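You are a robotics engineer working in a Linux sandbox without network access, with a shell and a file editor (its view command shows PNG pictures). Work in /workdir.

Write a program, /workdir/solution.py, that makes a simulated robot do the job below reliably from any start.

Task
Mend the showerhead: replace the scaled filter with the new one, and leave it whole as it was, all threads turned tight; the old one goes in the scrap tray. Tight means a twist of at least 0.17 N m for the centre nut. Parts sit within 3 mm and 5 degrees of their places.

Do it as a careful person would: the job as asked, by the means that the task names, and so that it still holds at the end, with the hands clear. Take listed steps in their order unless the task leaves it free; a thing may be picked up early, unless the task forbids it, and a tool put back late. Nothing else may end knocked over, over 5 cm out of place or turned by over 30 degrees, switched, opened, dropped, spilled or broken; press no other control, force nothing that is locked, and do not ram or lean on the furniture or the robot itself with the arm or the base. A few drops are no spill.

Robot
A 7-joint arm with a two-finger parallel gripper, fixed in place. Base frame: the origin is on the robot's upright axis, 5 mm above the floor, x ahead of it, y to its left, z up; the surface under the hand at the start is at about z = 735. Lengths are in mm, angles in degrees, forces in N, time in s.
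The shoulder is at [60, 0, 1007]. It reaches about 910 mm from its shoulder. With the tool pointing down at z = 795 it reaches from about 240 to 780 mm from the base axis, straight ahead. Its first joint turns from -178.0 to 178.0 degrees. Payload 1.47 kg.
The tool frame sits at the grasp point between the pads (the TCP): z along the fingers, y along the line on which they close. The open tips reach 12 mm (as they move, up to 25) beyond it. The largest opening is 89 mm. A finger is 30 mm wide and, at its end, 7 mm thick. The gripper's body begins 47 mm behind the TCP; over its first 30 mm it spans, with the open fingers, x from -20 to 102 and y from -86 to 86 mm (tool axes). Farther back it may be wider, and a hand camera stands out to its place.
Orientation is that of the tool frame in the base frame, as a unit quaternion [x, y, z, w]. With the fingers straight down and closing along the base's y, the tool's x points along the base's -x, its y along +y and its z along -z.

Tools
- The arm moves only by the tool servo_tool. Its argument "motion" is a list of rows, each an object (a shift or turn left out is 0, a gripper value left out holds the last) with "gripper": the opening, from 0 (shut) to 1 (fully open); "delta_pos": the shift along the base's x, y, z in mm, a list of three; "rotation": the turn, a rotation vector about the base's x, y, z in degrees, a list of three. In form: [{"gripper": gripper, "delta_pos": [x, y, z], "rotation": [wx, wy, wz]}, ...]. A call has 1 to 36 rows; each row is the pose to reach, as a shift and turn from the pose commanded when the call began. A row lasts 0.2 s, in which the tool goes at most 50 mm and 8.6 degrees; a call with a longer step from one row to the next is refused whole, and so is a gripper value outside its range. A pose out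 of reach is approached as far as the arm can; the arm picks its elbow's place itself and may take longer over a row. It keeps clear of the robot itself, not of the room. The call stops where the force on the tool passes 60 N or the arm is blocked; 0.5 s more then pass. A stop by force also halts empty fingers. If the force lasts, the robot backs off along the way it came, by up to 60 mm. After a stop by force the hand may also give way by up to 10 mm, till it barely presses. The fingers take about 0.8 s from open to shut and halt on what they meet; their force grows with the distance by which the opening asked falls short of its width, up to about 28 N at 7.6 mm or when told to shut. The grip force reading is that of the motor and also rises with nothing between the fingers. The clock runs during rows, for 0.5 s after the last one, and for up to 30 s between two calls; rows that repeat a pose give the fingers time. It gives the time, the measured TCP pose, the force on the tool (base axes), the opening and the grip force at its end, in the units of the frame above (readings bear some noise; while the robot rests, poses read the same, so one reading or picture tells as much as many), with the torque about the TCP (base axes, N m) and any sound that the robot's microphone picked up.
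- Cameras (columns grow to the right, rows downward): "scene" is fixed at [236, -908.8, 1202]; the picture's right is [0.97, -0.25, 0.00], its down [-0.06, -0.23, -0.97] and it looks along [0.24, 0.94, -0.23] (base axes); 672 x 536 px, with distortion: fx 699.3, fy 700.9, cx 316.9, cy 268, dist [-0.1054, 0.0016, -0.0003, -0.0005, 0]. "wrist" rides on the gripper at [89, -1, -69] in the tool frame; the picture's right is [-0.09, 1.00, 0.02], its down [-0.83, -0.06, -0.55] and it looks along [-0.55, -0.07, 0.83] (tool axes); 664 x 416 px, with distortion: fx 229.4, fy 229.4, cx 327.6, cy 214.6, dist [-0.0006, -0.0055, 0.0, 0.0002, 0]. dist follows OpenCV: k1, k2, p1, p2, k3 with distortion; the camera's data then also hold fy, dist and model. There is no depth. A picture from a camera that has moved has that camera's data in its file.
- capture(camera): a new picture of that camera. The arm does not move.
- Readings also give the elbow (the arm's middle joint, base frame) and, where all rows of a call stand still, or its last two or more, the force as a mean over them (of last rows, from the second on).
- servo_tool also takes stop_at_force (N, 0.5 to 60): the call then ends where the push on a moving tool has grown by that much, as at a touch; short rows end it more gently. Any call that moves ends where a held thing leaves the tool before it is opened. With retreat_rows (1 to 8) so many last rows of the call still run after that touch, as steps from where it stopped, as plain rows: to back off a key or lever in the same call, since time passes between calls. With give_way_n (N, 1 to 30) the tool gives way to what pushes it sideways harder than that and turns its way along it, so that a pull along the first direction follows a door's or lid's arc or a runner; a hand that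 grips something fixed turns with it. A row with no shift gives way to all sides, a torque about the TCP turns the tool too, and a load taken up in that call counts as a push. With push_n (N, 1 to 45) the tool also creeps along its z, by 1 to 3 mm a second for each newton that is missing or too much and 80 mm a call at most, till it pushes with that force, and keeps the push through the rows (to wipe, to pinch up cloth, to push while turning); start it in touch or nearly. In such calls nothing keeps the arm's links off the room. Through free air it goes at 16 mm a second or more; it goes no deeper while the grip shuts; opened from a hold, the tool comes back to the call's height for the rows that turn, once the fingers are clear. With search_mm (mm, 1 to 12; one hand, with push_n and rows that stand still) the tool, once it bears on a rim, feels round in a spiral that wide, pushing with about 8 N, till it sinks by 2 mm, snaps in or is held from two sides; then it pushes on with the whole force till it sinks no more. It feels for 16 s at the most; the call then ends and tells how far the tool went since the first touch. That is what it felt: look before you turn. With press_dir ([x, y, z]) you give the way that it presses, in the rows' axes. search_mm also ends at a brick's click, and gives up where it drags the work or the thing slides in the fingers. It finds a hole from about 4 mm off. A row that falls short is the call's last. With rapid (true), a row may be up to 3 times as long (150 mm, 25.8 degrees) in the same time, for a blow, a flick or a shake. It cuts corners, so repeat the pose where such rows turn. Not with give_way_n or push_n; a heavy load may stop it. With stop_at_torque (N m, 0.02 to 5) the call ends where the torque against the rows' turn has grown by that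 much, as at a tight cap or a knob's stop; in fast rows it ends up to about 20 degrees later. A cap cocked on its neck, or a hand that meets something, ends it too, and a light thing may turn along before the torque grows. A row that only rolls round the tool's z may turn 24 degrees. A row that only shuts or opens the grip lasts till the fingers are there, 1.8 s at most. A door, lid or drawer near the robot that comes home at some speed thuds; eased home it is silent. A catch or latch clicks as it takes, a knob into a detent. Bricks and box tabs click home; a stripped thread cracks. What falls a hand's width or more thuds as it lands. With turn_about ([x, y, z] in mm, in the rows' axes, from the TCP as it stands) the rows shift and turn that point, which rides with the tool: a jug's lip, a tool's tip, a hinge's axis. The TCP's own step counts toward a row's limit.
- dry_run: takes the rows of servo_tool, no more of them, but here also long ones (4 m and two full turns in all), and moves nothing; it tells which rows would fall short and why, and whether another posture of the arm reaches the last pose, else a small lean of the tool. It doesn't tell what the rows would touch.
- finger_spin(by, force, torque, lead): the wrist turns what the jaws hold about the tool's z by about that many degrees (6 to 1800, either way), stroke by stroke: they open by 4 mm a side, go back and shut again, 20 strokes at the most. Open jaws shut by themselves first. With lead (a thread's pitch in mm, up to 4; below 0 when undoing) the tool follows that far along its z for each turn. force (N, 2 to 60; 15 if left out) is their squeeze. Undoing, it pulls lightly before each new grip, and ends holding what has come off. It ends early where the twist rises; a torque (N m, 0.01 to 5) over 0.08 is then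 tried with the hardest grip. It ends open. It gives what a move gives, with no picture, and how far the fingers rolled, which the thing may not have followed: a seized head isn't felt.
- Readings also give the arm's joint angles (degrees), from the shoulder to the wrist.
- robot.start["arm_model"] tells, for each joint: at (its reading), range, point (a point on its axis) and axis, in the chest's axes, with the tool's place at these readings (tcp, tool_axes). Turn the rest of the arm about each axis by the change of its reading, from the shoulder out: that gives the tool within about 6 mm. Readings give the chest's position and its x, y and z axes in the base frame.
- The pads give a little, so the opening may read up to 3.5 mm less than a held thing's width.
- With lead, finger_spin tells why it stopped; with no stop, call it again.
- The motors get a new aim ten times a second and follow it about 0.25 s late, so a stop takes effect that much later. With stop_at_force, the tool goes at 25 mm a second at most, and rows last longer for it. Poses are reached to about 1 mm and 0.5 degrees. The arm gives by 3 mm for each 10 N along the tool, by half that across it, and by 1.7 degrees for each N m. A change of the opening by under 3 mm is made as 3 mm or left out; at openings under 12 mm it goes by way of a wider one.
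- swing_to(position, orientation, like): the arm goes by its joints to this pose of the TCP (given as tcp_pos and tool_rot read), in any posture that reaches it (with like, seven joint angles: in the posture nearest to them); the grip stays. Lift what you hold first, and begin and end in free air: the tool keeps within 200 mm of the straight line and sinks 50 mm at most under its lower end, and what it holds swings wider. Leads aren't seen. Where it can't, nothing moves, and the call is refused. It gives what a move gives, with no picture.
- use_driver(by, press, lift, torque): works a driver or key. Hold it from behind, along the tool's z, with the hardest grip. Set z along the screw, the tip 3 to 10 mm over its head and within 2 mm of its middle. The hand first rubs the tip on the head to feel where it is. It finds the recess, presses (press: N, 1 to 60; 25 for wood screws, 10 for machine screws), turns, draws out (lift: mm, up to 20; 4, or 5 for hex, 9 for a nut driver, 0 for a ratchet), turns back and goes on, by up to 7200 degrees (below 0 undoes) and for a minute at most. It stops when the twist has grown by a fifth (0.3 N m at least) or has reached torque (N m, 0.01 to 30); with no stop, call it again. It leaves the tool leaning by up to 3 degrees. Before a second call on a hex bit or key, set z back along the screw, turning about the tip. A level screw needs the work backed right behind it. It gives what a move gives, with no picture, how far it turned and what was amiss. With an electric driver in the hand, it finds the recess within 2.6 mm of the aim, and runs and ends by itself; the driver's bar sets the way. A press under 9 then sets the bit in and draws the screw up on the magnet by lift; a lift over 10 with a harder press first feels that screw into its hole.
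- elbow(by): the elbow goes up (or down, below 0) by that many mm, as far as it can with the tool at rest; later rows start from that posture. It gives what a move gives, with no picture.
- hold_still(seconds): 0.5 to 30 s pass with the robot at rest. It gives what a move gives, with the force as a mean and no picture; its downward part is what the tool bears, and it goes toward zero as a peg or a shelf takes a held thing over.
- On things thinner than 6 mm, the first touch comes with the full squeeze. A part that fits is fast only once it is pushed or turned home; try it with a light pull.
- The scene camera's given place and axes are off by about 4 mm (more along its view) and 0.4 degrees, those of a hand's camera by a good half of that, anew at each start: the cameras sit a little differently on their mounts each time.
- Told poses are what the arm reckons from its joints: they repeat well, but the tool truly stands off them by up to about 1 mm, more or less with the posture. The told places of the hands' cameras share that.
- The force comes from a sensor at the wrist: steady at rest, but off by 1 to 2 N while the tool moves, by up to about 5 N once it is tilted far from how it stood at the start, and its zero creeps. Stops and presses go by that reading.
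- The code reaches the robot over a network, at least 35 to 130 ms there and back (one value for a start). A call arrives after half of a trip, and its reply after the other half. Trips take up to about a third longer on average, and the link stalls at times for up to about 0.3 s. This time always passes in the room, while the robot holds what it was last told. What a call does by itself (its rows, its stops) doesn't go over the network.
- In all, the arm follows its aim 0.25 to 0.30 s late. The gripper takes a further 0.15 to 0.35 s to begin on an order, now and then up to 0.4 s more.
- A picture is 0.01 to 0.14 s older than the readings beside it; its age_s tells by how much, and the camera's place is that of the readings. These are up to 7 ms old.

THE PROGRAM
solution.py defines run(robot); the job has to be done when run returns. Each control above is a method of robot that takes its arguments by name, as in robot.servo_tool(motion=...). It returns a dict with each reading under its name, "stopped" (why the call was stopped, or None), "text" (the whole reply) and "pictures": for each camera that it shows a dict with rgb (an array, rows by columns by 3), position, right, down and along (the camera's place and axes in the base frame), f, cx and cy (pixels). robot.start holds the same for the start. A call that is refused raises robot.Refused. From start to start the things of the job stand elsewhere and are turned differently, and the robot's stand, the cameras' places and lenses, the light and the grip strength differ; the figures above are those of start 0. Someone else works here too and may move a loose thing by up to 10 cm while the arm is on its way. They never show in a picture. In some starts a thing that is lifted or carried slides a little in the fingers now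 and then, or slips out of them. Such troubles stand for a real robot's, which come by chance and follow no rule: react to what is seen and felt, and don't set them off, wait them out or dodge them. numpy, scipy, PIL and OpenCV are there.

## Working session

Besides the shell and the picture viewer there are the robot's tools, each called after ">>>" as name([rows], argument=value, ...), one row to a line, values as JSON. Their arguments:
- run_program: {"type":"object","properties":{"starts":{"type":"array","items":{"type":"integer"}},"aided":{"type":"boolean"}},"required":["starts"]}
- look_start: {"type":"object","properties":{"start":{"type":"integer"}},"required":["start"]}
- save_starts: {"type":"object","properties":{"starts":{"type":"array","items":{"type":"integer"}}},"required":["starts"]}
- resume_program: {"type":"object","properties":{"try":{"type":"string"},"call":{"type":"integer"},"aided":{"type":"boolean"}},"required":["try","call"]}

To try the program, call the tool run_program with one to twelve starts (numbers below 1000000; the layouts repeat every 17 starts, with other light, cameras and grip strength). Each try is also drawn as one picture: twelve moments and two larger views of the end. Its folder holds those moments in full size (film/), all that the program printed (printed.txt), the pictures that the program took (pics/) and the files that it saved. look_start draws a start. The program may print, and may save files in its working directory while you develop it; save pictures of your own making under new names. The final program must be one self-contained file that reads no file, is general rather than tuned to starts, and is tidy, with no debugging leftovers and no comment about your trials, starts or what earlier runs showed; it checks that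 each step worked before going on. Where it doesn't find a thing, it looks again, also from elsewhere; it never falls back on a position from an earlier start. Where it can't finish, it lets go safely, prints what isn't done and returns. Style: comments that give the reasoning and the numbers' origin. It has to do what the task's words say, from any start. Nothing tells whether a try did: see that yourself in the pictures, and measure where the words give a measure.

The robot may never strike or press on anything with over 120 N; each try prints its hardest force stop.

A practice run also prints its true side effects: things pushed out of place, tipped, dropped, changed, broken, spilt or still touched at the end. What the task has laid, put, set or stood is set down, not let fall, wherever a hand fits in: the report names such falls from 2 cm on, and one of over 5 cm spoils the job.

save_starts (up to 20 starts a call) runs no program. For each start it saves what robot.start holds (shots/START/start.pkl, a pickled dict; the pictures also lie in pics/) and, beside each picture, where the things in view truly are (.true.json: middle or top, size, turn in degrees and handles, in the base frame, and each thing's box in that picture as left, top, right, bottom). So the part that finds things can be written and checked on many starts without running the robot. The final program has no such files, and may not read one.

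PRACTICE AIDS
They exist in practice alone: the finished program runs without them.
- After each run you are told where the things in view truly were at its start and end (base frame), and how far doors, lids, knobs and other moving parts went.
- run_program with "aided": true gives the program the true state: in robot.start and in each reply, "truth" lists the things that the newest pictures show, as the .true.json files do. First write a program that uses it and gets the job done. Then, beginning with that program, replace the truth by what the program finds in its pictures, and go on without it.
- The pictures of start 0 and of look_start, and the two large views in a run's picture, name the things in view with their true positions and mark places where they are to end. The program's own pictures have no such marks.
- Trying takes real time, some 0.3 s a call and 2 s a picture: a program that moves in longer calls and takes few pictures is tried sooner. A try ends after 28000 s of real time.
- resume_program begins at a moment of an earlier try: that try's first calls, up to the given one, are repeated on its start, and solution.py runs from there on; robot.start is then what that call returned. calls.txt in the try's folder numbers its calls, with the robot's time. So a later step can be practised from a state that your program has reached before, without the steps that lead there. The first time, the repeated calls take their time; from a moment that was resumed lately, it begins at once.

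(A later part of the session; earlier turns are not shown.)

```bash
cd /workdir; d=runs/035_start173; grep -E "calibrate|touch_head|release|SUM" $d/log.txt | cut -c1-170; grep -E "grip/grasp" $d/mycalls.txt | sed 's/.* o /o /' | cut -c1-7 | tr '\n' ' '; echo; grep -E "feel/set_down" $d/mycalls.txt | cut -c1-130 | sed 's/serv feel.set_down//'; grep -m1 "proper hold" -B6 $d/mycalls.txt | cut -c1-200
```

```text
calibrate [-0.06  1.38  0.9   0.15 -0.15 -0.05] [578.54 278.29 812.01] 0.964238228745373
touch_head 826.3413601349979 (0.0, -61.27386933469564, 108.72613066530437)
touch_head 811.9442985457672 (0.0, -61.27386933469564, 108.72613066530437)
calibrate [-0.06  1.34  0.94  0.15 -0.15 -0.04] [578.54 278.29 811.94] 0.9643391673097924
touch_head 826.6413601349979 (0.0, -61.77817042257395, 108.22182957742605)
release centre nut [459.02 248.68 752.14] over table 0.46 over seat [-119.52  -29.62  -73.79] in hand [-0.11  0.   13.26] t 328.1
calibrate [-0.3   1.5   1.73  0.16 -0.2  -0.07] [578.91 278.34 811.95] 0.9954220201443574
release spray face [386.48 338.52 764.35] over table -0.56 over seat [-192.43   60.18  -47.6 ] in hand [0.22 0.   8.05] t 394.8
release spreader disc [440.76 428.36 746.32] over table -0.06 over seat [-138.15  150.02  -61.5 ] in hand [ 0.1   0.   16.48] t 422.8
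release scaled filter [685.07  18.28 767.97] over table 3.92 over seat [ 106.16 -260.06  -31.5 ] in hand [ 0.43  0.   12.63] t 454.0
release new filter [579.17 278.57 799.44] over table 35.40 over seat [ 0.26  0.23 -0.02] in hand [-0.11  0.   12.46] t 493.1
release spreader disc [579.38 278.57 807.68] over table 61.30 over seat [ 0.47  0.23 -0.14] in hand [-0.1   0.   16.32] t 591.5
release spray face [578.91 279.24 809.21] over table 44.30 over seat [-0.    0.91 -2.74] in hand [-0.2   0.    7.59] t 635.5
release centre nut [578.76 278.64 831.45] over table 79.50 over seat [-0.15  0.3   5.58] in hand [ 0.21  0.   12.35] t 764.5
touch_head 826.0413601349978 (0.0, -61.77817042257395, 108.22182957742605)
SUM calls 638 t 963.6 j [ 41.  38.  24. 115.] swivel 0 elbow 76 F 15 tw 29 [0.2, 0.08, 0.09, 0.15, 0.25, 0.19, 0.33]
o 53.2  o 42.9  o 39.2  o 38.3  o 42.9  o 42.9  o 53.2  o 0.0 j o 40.0  o 0.0 j o 40.0  o 0.0 j o 40.0  o 0.0 j o 40.0  o 0.0 j o 40.0  o 0.0 j o 40.0  o 0.0 j o 40.0  o 0.0 j o 40.0  o 23.5  
212  324.0 (([458.5,248.4,770.9,108.2,0.]),([0.3,-0.1,-0.])) F [1.1, -0.2, -0.5] Tz -0.02 o 23.5 j3 21.6
213  325.9 (([458.5,248.4,756.9,108.2,0.]),([0.5,0.4,8.5])) F [1.1, -0.2, 0.0] Tz -0.02 o 23.5 j3 21.3
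252  390.6 (([386.3,338.2,779.,28.2,0.]),([0.1,0.5,-0.5])) F [1.1, -0.4, -0.4] Tz -0.01 o 53.2 j3 10.0
253  392.6 (([386.3,338.2,765.,28.2,0.]),([-0.,0.2,7.4])) F [1.0, -0.4, 0.0] Tz -0.02 o 53.2 j3 9.8
269  418.5 (([440.5,428.2,768.9,68.2,0.]),([0.1,0.1,-0.5])) F [1.2, -0.5, -0.2] Tz -0.01 o 42.9 j3 15.1
270  420.6 (([440.5,428.2,754.9,68.2,0.]),([0.3,0.,7.9])) F [1.1, -0.4, 0.3] Tz -0.01 o 42.9 j3 14.9
288  449.6 (([684.6,17.9,786.7,18.2,0.]),([-0.3,0.1,-0.1])) F [1.0, -0.4, -0.6] Tz -0.01 o 39.2 j3 0.6
289  451.6 (([684.6,17.9,772.7,18.2,0.]),([0.1,0.2,7.9])) F [0.9, -0.3, 0.3] Tz 0.0 o 39.2 j3 0.6
# fit_top pic65 sighted/approach centre nut [458.39 249.21 751.95] off [ 0.55 -0.43] k 1.000 s 0.69 true [459.0, 249.0, 751.0] tilt 0 yaw -118.0
414 serv grasp/take 643.6 (([458.4,249.2,784.9,48.2,0.]),([2.8,3.,10.6])) F [1.1, -0.1, -0.1] Tz -0.02 o 40.5 j3 15.0
415 serv feel/grasp 645.6 (([458.4,249.2,765.3,48.2,0.]),([2.7,3.4,10.5])) F [1.2, -0.3, 0.0] Tz -0.02 o 40.5 j3 14.3
416 serv grip/grasp 647.2 (([458.4,249.2,765.3,48.2,0.]),([2.7,3.3,10.7])) F [1.4, -0.2, 0.5] Tz -0.02 o 0.0 j3 14.4 mean force: [1.23, -0.27, 0.64]
417 serv grip/grasp 648.6 (([458.4,249.2,765.3,48.2,0.]),([2.6,3.3,10.5])) F [1.2, -0.3, -0.1] Tz -0.02 o 40.0 j3 14.4 mean force: [1.25, -0.31, 0.41]
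418 serv grasp/take 649.7 (([458.4,249.2,810.3,48.2,0.]),([2.7,3.5,10.4])) F [1.2, -0.4, -0.3] Tz -0.02 o 40.0 j3 15.9
# PRINT Mishap: the fingers didn't get a proper hold of the centre nut.
```

```bash
cd /workdir && wc -l src/*.py && cat src/a_base.py
```

```text
  344 src/a_base.py
  371 src/b_room.py
  247 src/c_parts.py
  607 src/d_job.py
 1569 total
"""Replace the scaled filter of a showerhead that is clamped face up on a board.

The head is a stack on a threaded stud: filter, spreader disc, spray face and
centre nut. The program maps the table from above, calibrates the wrist camera
on the head, takes the stack apart onto free table, lays the scaled filter in
the scrap tray, rebuilds the stack with the new filter and tightens the nut.

Lengths are in mm, angles in degrees, forces in N and twists in N m.
A pose is [x, y, z, heading, lean]. The heading is the direction in which the
wrist camera stands out; the lean tips the fingers that way about their closing line.
"""
from dataclasses import dataclass, replace
from itertools import product

import cv2
import numpy as np
from scipy import ndimage
from scipy.optimize import least_squares
from scipy.spatial.transform import Rotation

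UP = np.array([0.0, 0.0, 1.0])
# From the robot's description.
SHOULDER = np.array([60.0, 0.0, 1007.0])
WIDEST, FINGER_WIDTH = 89.0, 30.0
GIVE = 0.3                  # the arm gives this far along the tool for each newton
# From arm_model: the wrist joint lies 247 behind the TCP and 76 off the tool's axis;
# upper arm and forearm are 298 and 351 long, joint to joint; the forearm's axis passes 77 over the elbow.
WRIST_BACK, WRIST_ASIDE, UPPER_ARM, FOREARM, FOREARM_CRANK = 247.0, 76.0, 298.0, 351.0, 77.0
ARM_RADII = [50.0] + [42.0] * 7 + [80.0]        # of the wrist joint, the forearm and the elbow
ROLL_LIMIT = 158.0          # the last joint ends at 175; the rest is left for the elbow's drift


class Trouble(Exception):
    """A step has failed and its retries are used up."""


class Mishap(Trouble):
    """Something has gone wrong with a part that a new attempt can put right."""


# ---------------------------------------------------------------- geometry

def unit(angle):
    return np.array([np.cos(np.radians(angle)), np.sin(np.radians(angle))])


def direction(vector):
    return np.degrees(np.arctan2(vector[..., 1], vector[..., 0]))


def bearing(point):
    return direction(np.asarray(point)[..., :2] - SHOULDER[:2])


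def distance(a, b=SHOULDER):
    """Distance in plan, by default from the shoulder."""
    return np.linalg.norm(np.asarray(a)[..., :2] - np.asarray(b)[..., :2], axis=-1)


def normalised(vector):
    return vector / np.linalg.norm(vector, axis=-1, keepdims=True)


def wrapped(angle):
    return (angle + 180) % 360 - 180


def attitude(pose):
    heading, lean = pose[..., 3], pose[..., 4]
    return Rotation.from_euler("ZYX", np.stack([heading, -lean, np.full_like(lean, 180)], -1), degrees=True)


def raised(pose, by):
    return pose + np.multiply.outer(by, [0, 0, 1, 0, 0])


def pose_holding(in_tool, point, heading, lean):
    """The pose that brings the tool-frame point in_tool to point."""
    pose = np.array([*point, heading, lean], float)
    pose[:3] -= attitude(pose).apply(in_tool)
    return pose


def tip_reach(opening):
    """How far the tips stand beyond the TCP: they swing on 55 mm links, from 12 (open) to 25."""
    return np.sqrt(55.0 ** 2 - (opening / 2 - 9.0) ** 2) - 30.0


def tips_at(point, opening, heading, lean):
    """The pose with the fingertips either side of point. Of leaning ones, the lower corner goes there."""
    aside = np.clip(-lean, -7, 7)
    corner = (FINGER_WIDTH / 2 - abs(aside)) * abs(np.sin(np.radians(lean)))
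    return pose_holding([aside, 0, tip_reach(opening)], point + corner * UP, heading, lean)


def hover(pose):
    """The pose over a grip from which the camera sees the whole part past the fingers."""
    back = np.sin(np.radians(max(pose[4], 0))) * unit(pose[3])
    return pose + 45.0 * np.array([*-back, 1, 0, 0])


def arm_points(poses, swivel):
    """For each pose, points from the wrist joint along the forearm, and last the elbow.

    The swivel is the elbow's angle round the line from shoulder to wrist: 0 is up, 90 to the right.
    """
    axis = attitude(poses).apply(UP)
    flange, crank = poses[:, :3] - WRIST_BACK * axis, SHOULDER
    for _ in range(3):          # the wrist joint stands off toward the forearm, whose place depends on it
        outward = flange - crank
        wrist = flange - WRIST_ASIDE * normalised(outward - axis * (outward * axis).sum(axis=1, keepdims=True))
        stretch = np.linalg.norm(wrist - SHOULDER, axis=1, keepdims=True)
        line = (wrist - SHOULDER) / stretch
        upward = normalised(UP - line * line[:, 2:])
        bend = np.dstack([upward, np.cross(line, upward)]) @ unit(swivel)
        along = np.clip((UPPER_ARM ** 2 - FOREARM ** 2 + stretch ** 2) / (2 * stretch), -UPPER_ARM, UPPER_ARM)
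        elbow = SHOULDER + along * line + np.sqrt(UPPER_ARM ** 2 - along ** 2) * bend
        crank = elbow + FOREARM_CRANK * bend
    return np.concatenate([np.linspace(wrist, crank, len(ARM_RADII) - 1, axis=1), elbow[:, None]], axis=1)


def reachable(poses, swivel, spare):
    """Whether the arm gets to each pose neither stretched nor folded up, and without flipping its wrist."""
    wrist, *_, crank, elbow = np.swapaxes(arm_points(poses, swivel), 0, 1)
    stretch = np.linalg.norm(wrist - SHOULDER, axis=1)
    inward = normalised(np.cross(np.cross(crank - elbow, wrist - crank), wrist - crank))
    bent = (attitude(poses).apply(UP) * inward).sum(axis=1) > 0.2 + spare / 200
    last_joint = bearing(poses) - poses[:, 3] + swivel / 2
    return (bent & (distance(poses) > 230) & (stretch > 200) & (stretch < UPPER_ARM + FOREARM - spare)
            & (np.abs(last_joint) < ROLL_LIMIT - spare))


def hand_balls(opening):
    """Balls (x, y, z in the tool frame, radius) that enclose the hand but for its fingers."""
    balls = [(93, 0, -80, 27), (60, 0, -112, 14), (-42, 0, -97, 26)]        # camera, its strut, the box behind
    balls += [(0, 0, z, 48) for z in range(-130, -291, -40)]
    for side in (-1, 1):
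        balls += [(0, side * 25, -85, 38), (0, side * (opening / 4 + 47), -62, 18),
                  (0, side * (opening / 2 + 14), tip_reach(opening) - 50, 15)]
    return np.array(balls, float)


def finger_balls(opening):
    return np.array([(x, side * (opening / 2 + radius - 1), tip_reach(opening) - back, radius)
                     for x in (-9, 9) for side in (-1, 1) for back, radius in ((5, 6), (24, 9))])


# ---------------------------------------------------------------- pictures

class View:
    """A picture with its camera. The mount is a correction to the camera's told place."""

    def __init__(self, picture, reading, mount=np.zeros(6)):
        self.picture = picture
        # Logarithms turn the unknown exposure and colour cast into mere offsets.
        self.log = np.log(np.asarray(picture["rgb"], np.float32) + 8)
        self.tcp = np.array(reading["tcp_pos"], float)
        self.tool = Rotation.from_quat(reading["tool_rot"])
        self.opening = reading["opening"]
        self.remount(mount)

    def remount(self, mount):
        """Shift (mm) and turn (degrees) the camera, in its own axes."""
        self.mount = mount
        told = np.array([self.picture[key] for key in ("right", "down", "along")], float)
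        self.eye = np.asarray(self.picture["position"], float) + mount[:3] @ told
        self.axes = Rotation.from_rotvec(mount[3:], degrees=True).as_matrix() @ told

    def project(self, points):
        """Pixels of base-frame points; points outside the lens's field land far off the picture."""
        picture = self.picture
        local = (np.asarray(points) - self.eye) @ self.axes.T
        depth = np.maximum(local[..., 2], 1e-3)
        x, y = local[..., 0] / depth, local[..., 1] / depth
        r2 = x * x + y * y
        k1, k2, p1, p2, k3 = picture.get("dist", np.zeros(5))
        gain = 1 + r2 * (k1 + r2 * (k2 + r2 * k3))
        column = picture["cx"] + picture["f"] * (x * gain + 2 * p1 * x * y + p2 * (r2 + 2 * x * x))
        row = picture["cy"] + picture.get("fy", picture["f"]) * (y * gain + 2 * p2 * x * y + p1 * (r2 + 2 * y * y))
        # Beyond the picture's corners the distortion polynomial folds back.
        corner = np.hypot(*self.log.shape[:2]) / 2 / picture["f"]
        return np.where((r2 < (1.15 * corner) ** 2)[..., None], np.stack([column, row], -1), -1e4)

    def rays(self, pixels):
        picture = self.picture
        lens = np.array([[picture["f"], 0, picture["cx"]], [0, picture.get("fy", picture["f"]), picture["cy"]], UP])
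        flat = cv2.undistortPoints(np.array(pixels, float)[:, None], lens, np.array(picture.get("dist", np.zeros(5))))
        return normalised(np.column_stack([flat[:, 0], np.ones(len(flat))]) @ self.axes)

    def sample(self, points, image=None):
        """The image's values at a 2-D array of base-frame points; NaN outside the picture."""
        return cv2.remap(self.log if image is None else image, self.project(points).astype(np.float32), None,
                         cv2.INTER_LINEAR, borderValue=(np.nan,) * 4)

    def hand_mask(self):
        """The pixels that the gripper's body, the fingers and their links cover, with 3 mm to spare."""
        inner, tip = self.opening / 2, tip_reach(self.opening)
        # Each piece is an outline in the tool's y and z, with its half width in x.
        pieces = [(40, [(-46, -50), (46, -50), (-50, -75), (50, -75)])]
        for side in (-1, 1):
            finger = [(inner - 3, tip + 3), (inner + 11, tip + 3), (inner + 20, tip - 45), (inner - 3, tip - 45)]
            links = [(inner, tip - 42), (inner + 20, tip - 44), (inner / 2 + 54, -58), (70, -75), (5, -75)]
            pieces += [(16, np.multiply(finger, (side, 1))), (20, np.multiply(links, (side, 1)))]
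        mask = np.zeros(self.log.shape[:2], np.uint8)
        for half, outline in pieces:
            corners = self.tcp + self.tool.apply([(x, y, z) for x in (-half, half) for y, z in outline])
            local = (corners - self.eye) @ self.axes.T
            pixels = self.picture["f"] * local[:, :2] / local[:, 2:] + [self.picture["cx"], self.picture["cy"]]
            cv2.fillConvexPoly(mask, cv2.convexHull(pixels.astype(np.int32)), 1)
        return mask > 0


def plane(centre, half, cell, z):
    """A level square grid of points round centre, indexed [x, y]."""
    steps = np.arange(-half, half + cell / 2, cell)
    x, y = np.meshgrid(centre[0] + steps, centre[1] + steps, indexing="ij")
    return np.dstack([x, y, np.full_like(x, z)])


# ---------------------------------------------------------------- moving

class Arm:
    """Moves to absolute poses by keeping track of the pose that was last commanded."""

    def __init__(self, robot):
        self.robot = robot
        self.reading = robot.start
        self.mount, self.swivel = np.zeros(6), 0.0
        # Joints 1, 3 and 5 share the bearing, so the last joint tells on which turn the heading is.
        self.pose = np.array([0, 0, 0, bearing(self.tcp) - self.reading["joint angles"][6], 0.0])
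        self.take_measured_pose()

    @property
    def tcp(self):
        return np.array(self.reading["tcp_pos"], float)

    @property
    def tool(self):
        return Rotation.from_quat(self.reading["tool_rot"])

    @property
    def opening(self):
        return self.reading["opening"]

    @property
    def twist(self):
        """The tightening twist on what is held. It tells only right after a turn: at rest the pads creep."""
        return self.reading["torque"][2]

    def take_measured_pose(self):
        self.turn = self.tool
        x_axis = self.turn.apply([1, 0, 0])
        heading = self.pose[3] + wrapped(direction(x_axis) - self.pose[3])
        self.pose = np.array([*self.tcp, heading, np.degrees(np.arcsin(x_axis[2]))])

    def go(self, *poses, grip=None, step=30.0, turn=8.0, **options):
        """Go through the poses in straight lines, by step and turn a row. Tells whether it got through."""
        rows, last = [], self.pose
        for pose in np.array(poses, float):
            change = pose - last
            count = int(max(np.linalg.norm(change[:3]) / step, np.hypot(*change[3:]) / turn) - 1e-6) + 1
            rows.extend(np.linspace(last, pose, count + 1)[1:])
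            last = pose
        while rows:
            self.keep_elbow()
            count = min(10 if self.swivel else 36, len(rows))
            while np.hypot(*(rows[count - 1] - self.pose)[3:]) > 175:     # a rotation vector ends at 180
                count -= 1
            if not self._send(np.array(rows[:count]), grip, options):
                return False
            rows = rows[count:]
        return True

    def _send(self, rows, grip, options):
        motion = [{"delta_pos": (row[:3] - self.pose[:3]).tolist(),
                   "rotation": (attitude(row) * self.turn.inv()).as_rotvec(degrees=True).tolist()} for row in rows]
        if grip is not None:
            for row in motion:
                row["gripper"] = float(np.clip(grip / WIDEST, 0, 1))
        self.reading = self.robot.servo_tool(motion=motion, **options)
        # Rows count from the commanded pose, so work out where a call that ended early has left that.
        stopped, text = self.reading["stopped"], self.reading["text"]
        if stopped and "on the row's line" in text:
            line = np.vstack([np.linspace(a, b, 100) for a, b in zip([self.pose, *rows], rows)])
            self.pose = line[np.argmin(np.linalg.norm(line[:, :3] - self.tcp, axis=1))]
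        elif "push_n" in options:
            self.take_measured_pose()
            self.pose[2] -= GIVE * options["push_n"]
            return not stopped
        elif stopped or "out of reach" in text or np.linalg.norm(rows[-1, :3] - self.tcp) > 12:
            self.take_measured_pose()
            return False
        else:
            self.pose = rows[-1]
        self.turn = attitude(self.pose)
        return not stopped

    def keep_elbow(self):
        """The elbow wanders off as the hand moves and rolls; bring it back to its height."""
        by = arm_points(self.pose[None], self.swivel)[0, -1, 2] - self.reading["elbow"][2]
        if abs(by) > (15 if self.swivel else 25):
            self.reading = self.robot.elbow(by=float(by))

    def grip(self, opening):
        self.go(self.pose, grip=opening)

    def feel(self, pose, force=4.0, step=1.5):
        """Creep toward the pose. Tells whether something was touched on the way."""
        return not self.go(pose, step=step, stop_at_force=force)

    def look(self):
        """A wrist picture, taken at rest: pictures are older than the readings beside them."""
        self.reading = self.robot.hold_still(seconds=0.5)
        return View(self.robot.capture(camera="wrist")["pictures"]["wrist"], self.reading, self.mount)

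    def roll_to(self, pose, turn=20.0, **options):
        """Turn on the spot. Only an upright hand that doesn't shift may take long rows."""
        if abs(pose[4]) > 1:
            return self.go(pose, **options)
        self.go([*pose[:3], self.pose[3], 0])
        return self.go([*pose[:4], 0], turn=turn, **options)

    def upward_force(self):
        return self.robot.hold_still(seconds=0.5)["mean force"][2]

    def circle_to(self, pose):
        """Go to the pose on an arc round the shoulder, which keeps the last joint in its range."""
        ends = [[distance(p), bearing(p), *p[2:]] for p in (self.pose, pose)]
        count = int(abs(ends[1][1] - ends[0][1]) / 10) + 2
        return self.go(*[[*(SHOULDER[:2] + q[0] * unit(q[1])), *q[2:]] for q in np.linspace(*ends, count)[1:]])

    def swing_to(self, pose):
        """Go to a high pose and end with the elbow up, a little to the side of the swivel."""
        like = np.array([bearing(pose), 15, 0, 65, 0, 100, bearing(pose) - pose[3]])
        like += np.sign(self.swivel) * np.array([-45, 0, 60, 0, -30, 0, 15])
        try:
            self.reading = self.robot.swing_to(position=pose[:3].tolist(), like=like.tolist(),
                                               orientation=attitude(pose).as_quat().tolist())
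            self.pose = pose
            self.take_measured_pose()
        except self.robot.Refused:
            self.circle_to(pose)
```

```bash
cd /workdir && sed -n 385,425p runs/035_start173/mycalls.txt | cut -c1-260; cat dev/hook.py
```

```text
# fit_top pic61 sighted/approach spray face [386.76 339.23 764.91] off [-0.05  0.07] k 1.000 s 0.66 true [387.0, 339.0, 764.0] tilt 0 yaw -97.0
381 serv grasp/take 600.5 (([386.8,339.2,794.9,28.2,0.]),([0.2,-0.,0.2])) F [1.2, -0.6, -0.1] Tz -0.03 o 69.9 j3 15.3
382 serv feel/grasp 602.7 (([386.8,339.2,772.5,28.2,0.]),([0.2,-0.,-0.3])) F [1.4, -0.2, -0.1] Tz -0.01 o 69.9 j3 14.5
383 serv grip/grasp 604.7 (([386.8,339.2,772.5,28.2,0.]),([0.2,-0.,-0.])) F [1.5, -0.3, 0.1] Tz -0.02 o 53.2 j3 14.5 mean force: [1.42, -0.27, 0.05]
384 hold take/move 605.7  F [1.5, -0.3, 0.1] Tz -0.02 o 53.2 j3 14.5 mean force: [1.44, -0.28, 0.11]
386 serv lift/take 607.2 (([386.8,339.2,797.5,28.2,0.]),([0.4,0.3,0.2])) F [1.4, -0.3, -0.4] Tz -0.03 o 53.2 j3 15.5
387 serv travel/line_up 612.0 (([579.1,278.4,871.4,28.2,0.]),([0.,0.1,0.7])) F [1.3, -0.3, -0.2] Tz -0.02 o 53.2 j3 10.7
388 hold line_up/fit 613.0  F [1.3, -0.5, -0.3] Tz -0.01 o 53.2 j3 10.7 mean force: [1.36, -0.45, -0.23]
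# slid spray face 0.0
390 serv line_up/fit 613.9 (([578.7,278.1,866.9,28.2,0.]),([0.4,0.,0.3])) F [1.5, -0.3, -0.3] Tz -0.02 o 53.2 j3 10.7
391 serv line_up/fit 614.7 (([578.7,278.3,863.1,28.2,0.]),([0.3,0.1,0.8])) F [1.4, -0.4, -0.3] Tz -0.02 o 53.2 j3 10.6
392 serv line_up/fit 615.5 (([578.8,278.3,858.7,28.2,0.]),([0.4,0.3,-0.1])) F [1.4, -0.4, -0.4] Tz -0.01 o 53.2 j3 10.6
393 serv feel/fit 617.1 (([578.7,278.2,850.7,28.2,0.]),([0.4,0.4,0.])) F [1.3, -0.5, -0.3] Tz -0.01 o 53.2 j3 10.5
394 serv feel/fit 618.7 (([578.7,278.1,842.7,28.2,0.]),([0.2,0.4,0.4])) F [1.3, -0.4, -0.3] Tz -0.01 o 53.2 j3 10.4
395 serv feel/fit 620.3 (([578.8,278.,834.7,28.2,0.]),([0.4,0.8,0.5])) F [1.1, -0.3, -0.2] Tz -0.02 o 53.2 j3 10.3
396 serv feel/fit 621.9 (([578.8,277.7,826.7,28.2,0.]),([0.,0.3,0.])) F [1.4, -0.3, -0.2] Tz -0.02 o 53.2 j3 10.2
397 serv feel/fit 624.3 (([579.,278.,818.7,28.2,0.]),([0.,0.2,0.5])) F [1.3, -0.4, -0.3] Tz -0.02 o 53.2 j3 10.1
398 serv feel/fit 625.7 (([579.,278.2,815.,28.2,0.]),([0.9,0.3,2.])) F [1.0, -0.6, 2.9] Tz -0.02 o 53.2 j3 10.0
399 serv feel/fit 626.7 (([578.5,278.1,813.5,28.2,0.]),([1.3,0.4,3.5])) F [1.9, -0.4, 3.8] Tz -0.01 o 53.2 j3 10.0
400 serv feel/fit 627.7 (([577.9,278.1,812.1,28.2,0.]),([2.,0.5,4.9])) F [0.6, -1.1, 6.8] Tz -0.01 o 53.2 j3 10.0
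401 serv feel/fit 628.7 (([577.4,278.,810.6,28.2,0.]),([2.5,0.7,6.4])) F [1.3, -1.7, 8.1] Tz 0.01 o 53.2 j3 10.0
402 serv feel/fit 629.8 (([576.8,277.8,809.2,28.2,0.]),([3.1,0.9,7.8])) F [1.2, -1.2, 10.5] Tz -0.01 o 53.2 j3 10.0
403 serv feel/fit 630.8 (([576.2,277.6,807.7,28.2,0.]),([3.6,1.1,9.3])) F [1.9, -1.8, 11.8] Tz 0.0 o 53.2 j3 10.0
404 serv feel/fit 631.8 (([575.6,277.4,806.2,28.2,0.]),([4.2,1.4,10.7])) F [1.6, -1.2, 14.9] Tz 0.0 o 53.2 j3 10.1
405 serv feel/fit 633.3 (([575.1,277.1,804.9,28.2,0.]),([3.9,2.2,11.9])) F [0.3, -2.2, 1.2] Tz -0.02 o 53.2 j3 10.0
406 serv grip/release 634.5 (([575.6,277.4,806.2,28.2,0.]),([3.3,3.2,10.7])) F [1.3, -0.2, -0.2] Tz -0.02 o 65.6 j3 10.1 mean force: [0.91, -1.16, 0.16]
407 serv release/fit 635.5 (([575.6,277.4,851.2,28.2,0.]),([3.,3.2,9.8])) F [1.5, -0.2, -0.4] Tz -0.02 o 65.6 j3 10.7
# release spray face [578.91 279.24 809.21] over table 44.30 over seat [-0.    0.91 -2.74] in hand [-0.2   0.    7.59] t 635.5
408 hold sighted/fit 636.5  F [1.4, -0.3, -0.2] Tz -0.02 o 65.6 j3 10.7 mean force: [1.38, -0.23, -0.23]
# fit_top pic64 sighted/fit spray face [578.34 279.23 811.95] off [-0.57  0.9 ] k 1.000 s 0.66 true [579.0, 279.0, 812.0] tilt 0 yaw -95.0
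# choose_grip centre nut [457.85 249.64 765.34  48.21   0.  ] roll 16
410 serv grip/travel 638.0 (([575.6,277.4,851.2,28.2,0.]),([3.1,3.2,10.1])) F [1.3, -0.2, -0.1] Tz -0.01 o 40.5 j3 10.7 mean force: [1.37, -0.21, -0.24]
411 serv travel/approach 641.7 (([457.8,249.6,810.3,48.2,0.]),([2.8,3.1,9.9])) F [1.2, -0.3, -0.3] Tz -0.01 o 40.5 j3 15.7
412 hold sighted/approach 642.7  F [1.2, -0.4, -0.3] Tz -0.02 o 40.5 j3 15.7 mean force: [1.17, -0.33, -0.25]
# fit_top pic65 sighted/approach centre nut [458.39 249.21 751.95] off [ 0.55 -0.43] k 1.000 s 0.69 true [459.0, 249.0, 751.0] tilt 0 yaw -118.0
414 serv grasp/take 643.6 (([458.4,249.2,784.9,48.2,0.]),([2.8,3.,10.6])) F [1.1, -0.1, -0.1] Tz -0.02 o 40.5 j3 15.0
415 serv feel/grasp 645.6 (([458.4,249.2,765.3,48.2,0.]),([2.7,3.4,10.5])) F [1.2, -0.3, 0.0] Tz -0.02 o 40.5 j3 14.3
416 serv grip/grasp 647.2 (([458.4,249.2,765.3,48.2,0.]),([2.7,3.3,10.7])) F [1.4, -0.2, 0.5] Tz -0.02 o 0.0 j3 14.4 mean force: [1.23, -0.27, 0.64]
417 serv grip/grasp 648.6 (([458.4,249.2,765.3,48.2,0.]),([2.6,3.3,10.5])) F [1.2, -0.3, -0.1] Tz -0.02 o 40.0 j3 14.4 mean force: [1.25, -0.31, 0.41]
418 serv grasp/take 649.7 (([458.4,249.2,810.3,48.2,0.]),([2.7,3.5,10.4])) F [1.2, -0.4, -0.3] Tz -0.02 o 40.0 j3 15.9
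# PRINT Mishap: the fingers didn't get a proper hold of the centre nut.


# ---------------- dev hook
import pickle as _pk, builtins as _b, sys as _sys, traceback as _tb
_LOG=open('log.txt','w'); _CALLS=open('mycalls.txt','w')
def log(*a):
    _b.print(*a,file=_LOG,flush=True); _b.print('#',*a,file=_CALLS,flush=True)
def print(*a): log('PRINT',*a); _b.print(*a)
np.set_printoptions(precision=2,suppress=True,linewidth=200,legacy='1.25')
def _stack(n=2):
    f=_sys._getframe(n); st=[]
    while f and f.f_code.co_name!='run': st.append(f.f_code.co_name); f=f.f_back
    return [s for s in st if s not in('_send','go','<lambda>','f','w','keep','look')]
class Spy:
    def __init__(s,r):
        s.r=r; s.start=r.start; s.Refused=r.Refused; s.truth={}; s.last=r.start; s.pics=[]; s.n=0; s.j=np.zeros(7); s.dev=0; s.tw=[]; s.F=0; s.upd(r.start)
        for c in ('scene','wrist'):
            if c in r.start.get('pictures',{}): s.keep(r.start,c)
    def upd(s,r):
        for t in r.get('truth',[]) or []: s.truth[t['name']]=t
    def keep(s,r,c):
        p=dict(r['pictures'][c]); p['rgb']=None; st=_stack()
        s.pics.append(dict(tag='/'.join(st[::-1]),cam=c,pic=p,truth=dict(s.truth),state={k:v for k,v in s.last.items() if k not in('pictures','truth')}))
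    def save(s): _pk.dump(s.pics,open('shots.pkl','wb'))
    def __getattr__(s,n):
        def f(**k):
            r=getattr(s.r,n)(**k); s.upd(r); s.n+=1
            if 'tcp_pos' in r:
                s.last=r; s.j=np.maximum(s.j,np.abs(r['joint angles'])*(s.n>65)); s.F=max(s.F,np.linalg.norm(r['contact_force']))
                x=Rotation.from_quat(r['tool_rot']).apply([1,0,0]); p=np.array([*r['tcp_pos'],direction(x),np.degrees(np.arcsin(x[2]))])
                if s.n>65: s.dev=max(s.dev,np.linalg.norm(arm_points(p[None],_JOB.arm.swivel)[0,-1]-r['elbow']))
                if _stack()[:1]==['tighten']: s.tw.append(r['torque'][2])
                ex=[l for l in r['text'].split('\n') if l.split(':')[0] not in('t','tcp_pos','tool_rot','contact_force','torque','opening','gripper_force','joint angles','elbow','chest position','chest axes',"joints allow a turn about the tool's z of",'stops so far') and 'as was asked' not in l and 'amount asked' not in l]
                fr=_sys._getframe(1).f_locals; cmd=fr['rows'][-1] if 'rows' in fr else None
                _b.print(s.n,n[:4],'/'.join(_stack()[:2]),r['t'],'' if cmd is None else (cmd.round(1),(r['tcp_pos']-cmd[:3]).round(1)).__repr__().replace('array','').replace(' ',''),'F',r['contact_force'],'Tz',r['torque'][2],'o',r['opening'],'j3',r['joint angles'][2],*[e[:110] for e in ex],file=_CALLS,flush=True)
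            if n=='capture': s.keep(r,k['camera'])
            return r
        return f
def _wrap(owner,name,fmt):
    g=owner[name] if isinstance(owner,dict) else getattr(owner,name)
    def w(*a,**k):
        r=g(*a,**k); log(name,*fmt(r,*a)); return r
    owner.__setitem__(name,w) if isinstance(owner,dict) else setattr(owner,name,w)
def _true(part):
    t=_SPY.truth.get({'new filter':'filter'}.get(part.name,part.name))
    return '' if not t else 'true %s tilt %s yaw %s'%([*t['centre'][:2],t['foot_top_z'][1]],t['tilt'],t['yaw'])
_wrap(globals(),'fit_top',lambda r,v,p,g,*a:('pic%d'%(len(_SPY.pics)-1),'/'.join(_stack()[:2]),p.name,r[0],'off',(r[0]-g)[:2],'k %.3f s %.2f'%r[1:],_true(p)))
_wrap(globals(),'calibrate',lambda r,*a:r)
_wrap(globals(),'spot',lambda r,v,g,p,*a:(p.name,r,_true(p)))
_wrap(globals(),'fit_body',lambda r,p,v,c:(p.name,'n',len(c),'s %.2f'%r[0],r[1],'tilt %.0f'%np.degrees(np.arccos(abs(r[2][2]))),_true(p)))
_wrap(globals(),'top_direction',lambda r,*a:(r,))
_wrap(Room,'righting_grip',lambda r,*a:(r,'roll %.0f'%(r[0][3]-bearing(r[0]))))
_wrap(globals(),'find_tray',lambda r,*a:(r,))
_wrap(globals(),'table_grey',lambda r,*a:(r*100,))
_wrap(globals(),'find_rig',lambda r,*a:(r,))
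_wrap(Job,'choose_swivel',lambda r,j:(j.arm.swivel,))
_wrap(Job,'touch_head',lambda r,j,*a:(r,j.nut_stroke()))
_wrap(Job,'choose_grip',lambda r,j,p,*a:(p.name,r,'roll %.0f'%(r[3]-bearing(r))))
_wrap(Job,'release',lambda r,j,p:(p.name,p.place,'over table %.2f'%(p.place[2]-p.height-j.room.table),'over seat',p.place-j.seat(p),'in hand',j.in_hand,'t',j.arm.reading['t']))
_wrap(globals(),'slid',lambda r,p,*a:(p.name,r))
_init=Job.__init__
def _i(s,r): global _JOB; _JOB=s; _init(s,r)
Job.__init__=_i
_run=run
def run(robot):
    global _SPY
    _SPY=Spy(robot)
    try: _run(_SPY)
    except Exception: log(_tb.format_exc()); raise
    finally:
        _SPY.save(); log('SUM calls',_SPY.n,'t',_SPY.last['t'],'j',_SPY.j[[0,2,4,6]].round(),'swivel %.0f elbow %.0f F %.0f'%(_JOB.arm.swivel,_SPY.dev,_SPY.F),'tw',len(_SPY.tw),_SPY.tw[-7:])
        if _JOB.room: np.savez_compressed('room.npz',h=_JOB.room.heights,o=_JOB.room.grid[0,0])
```

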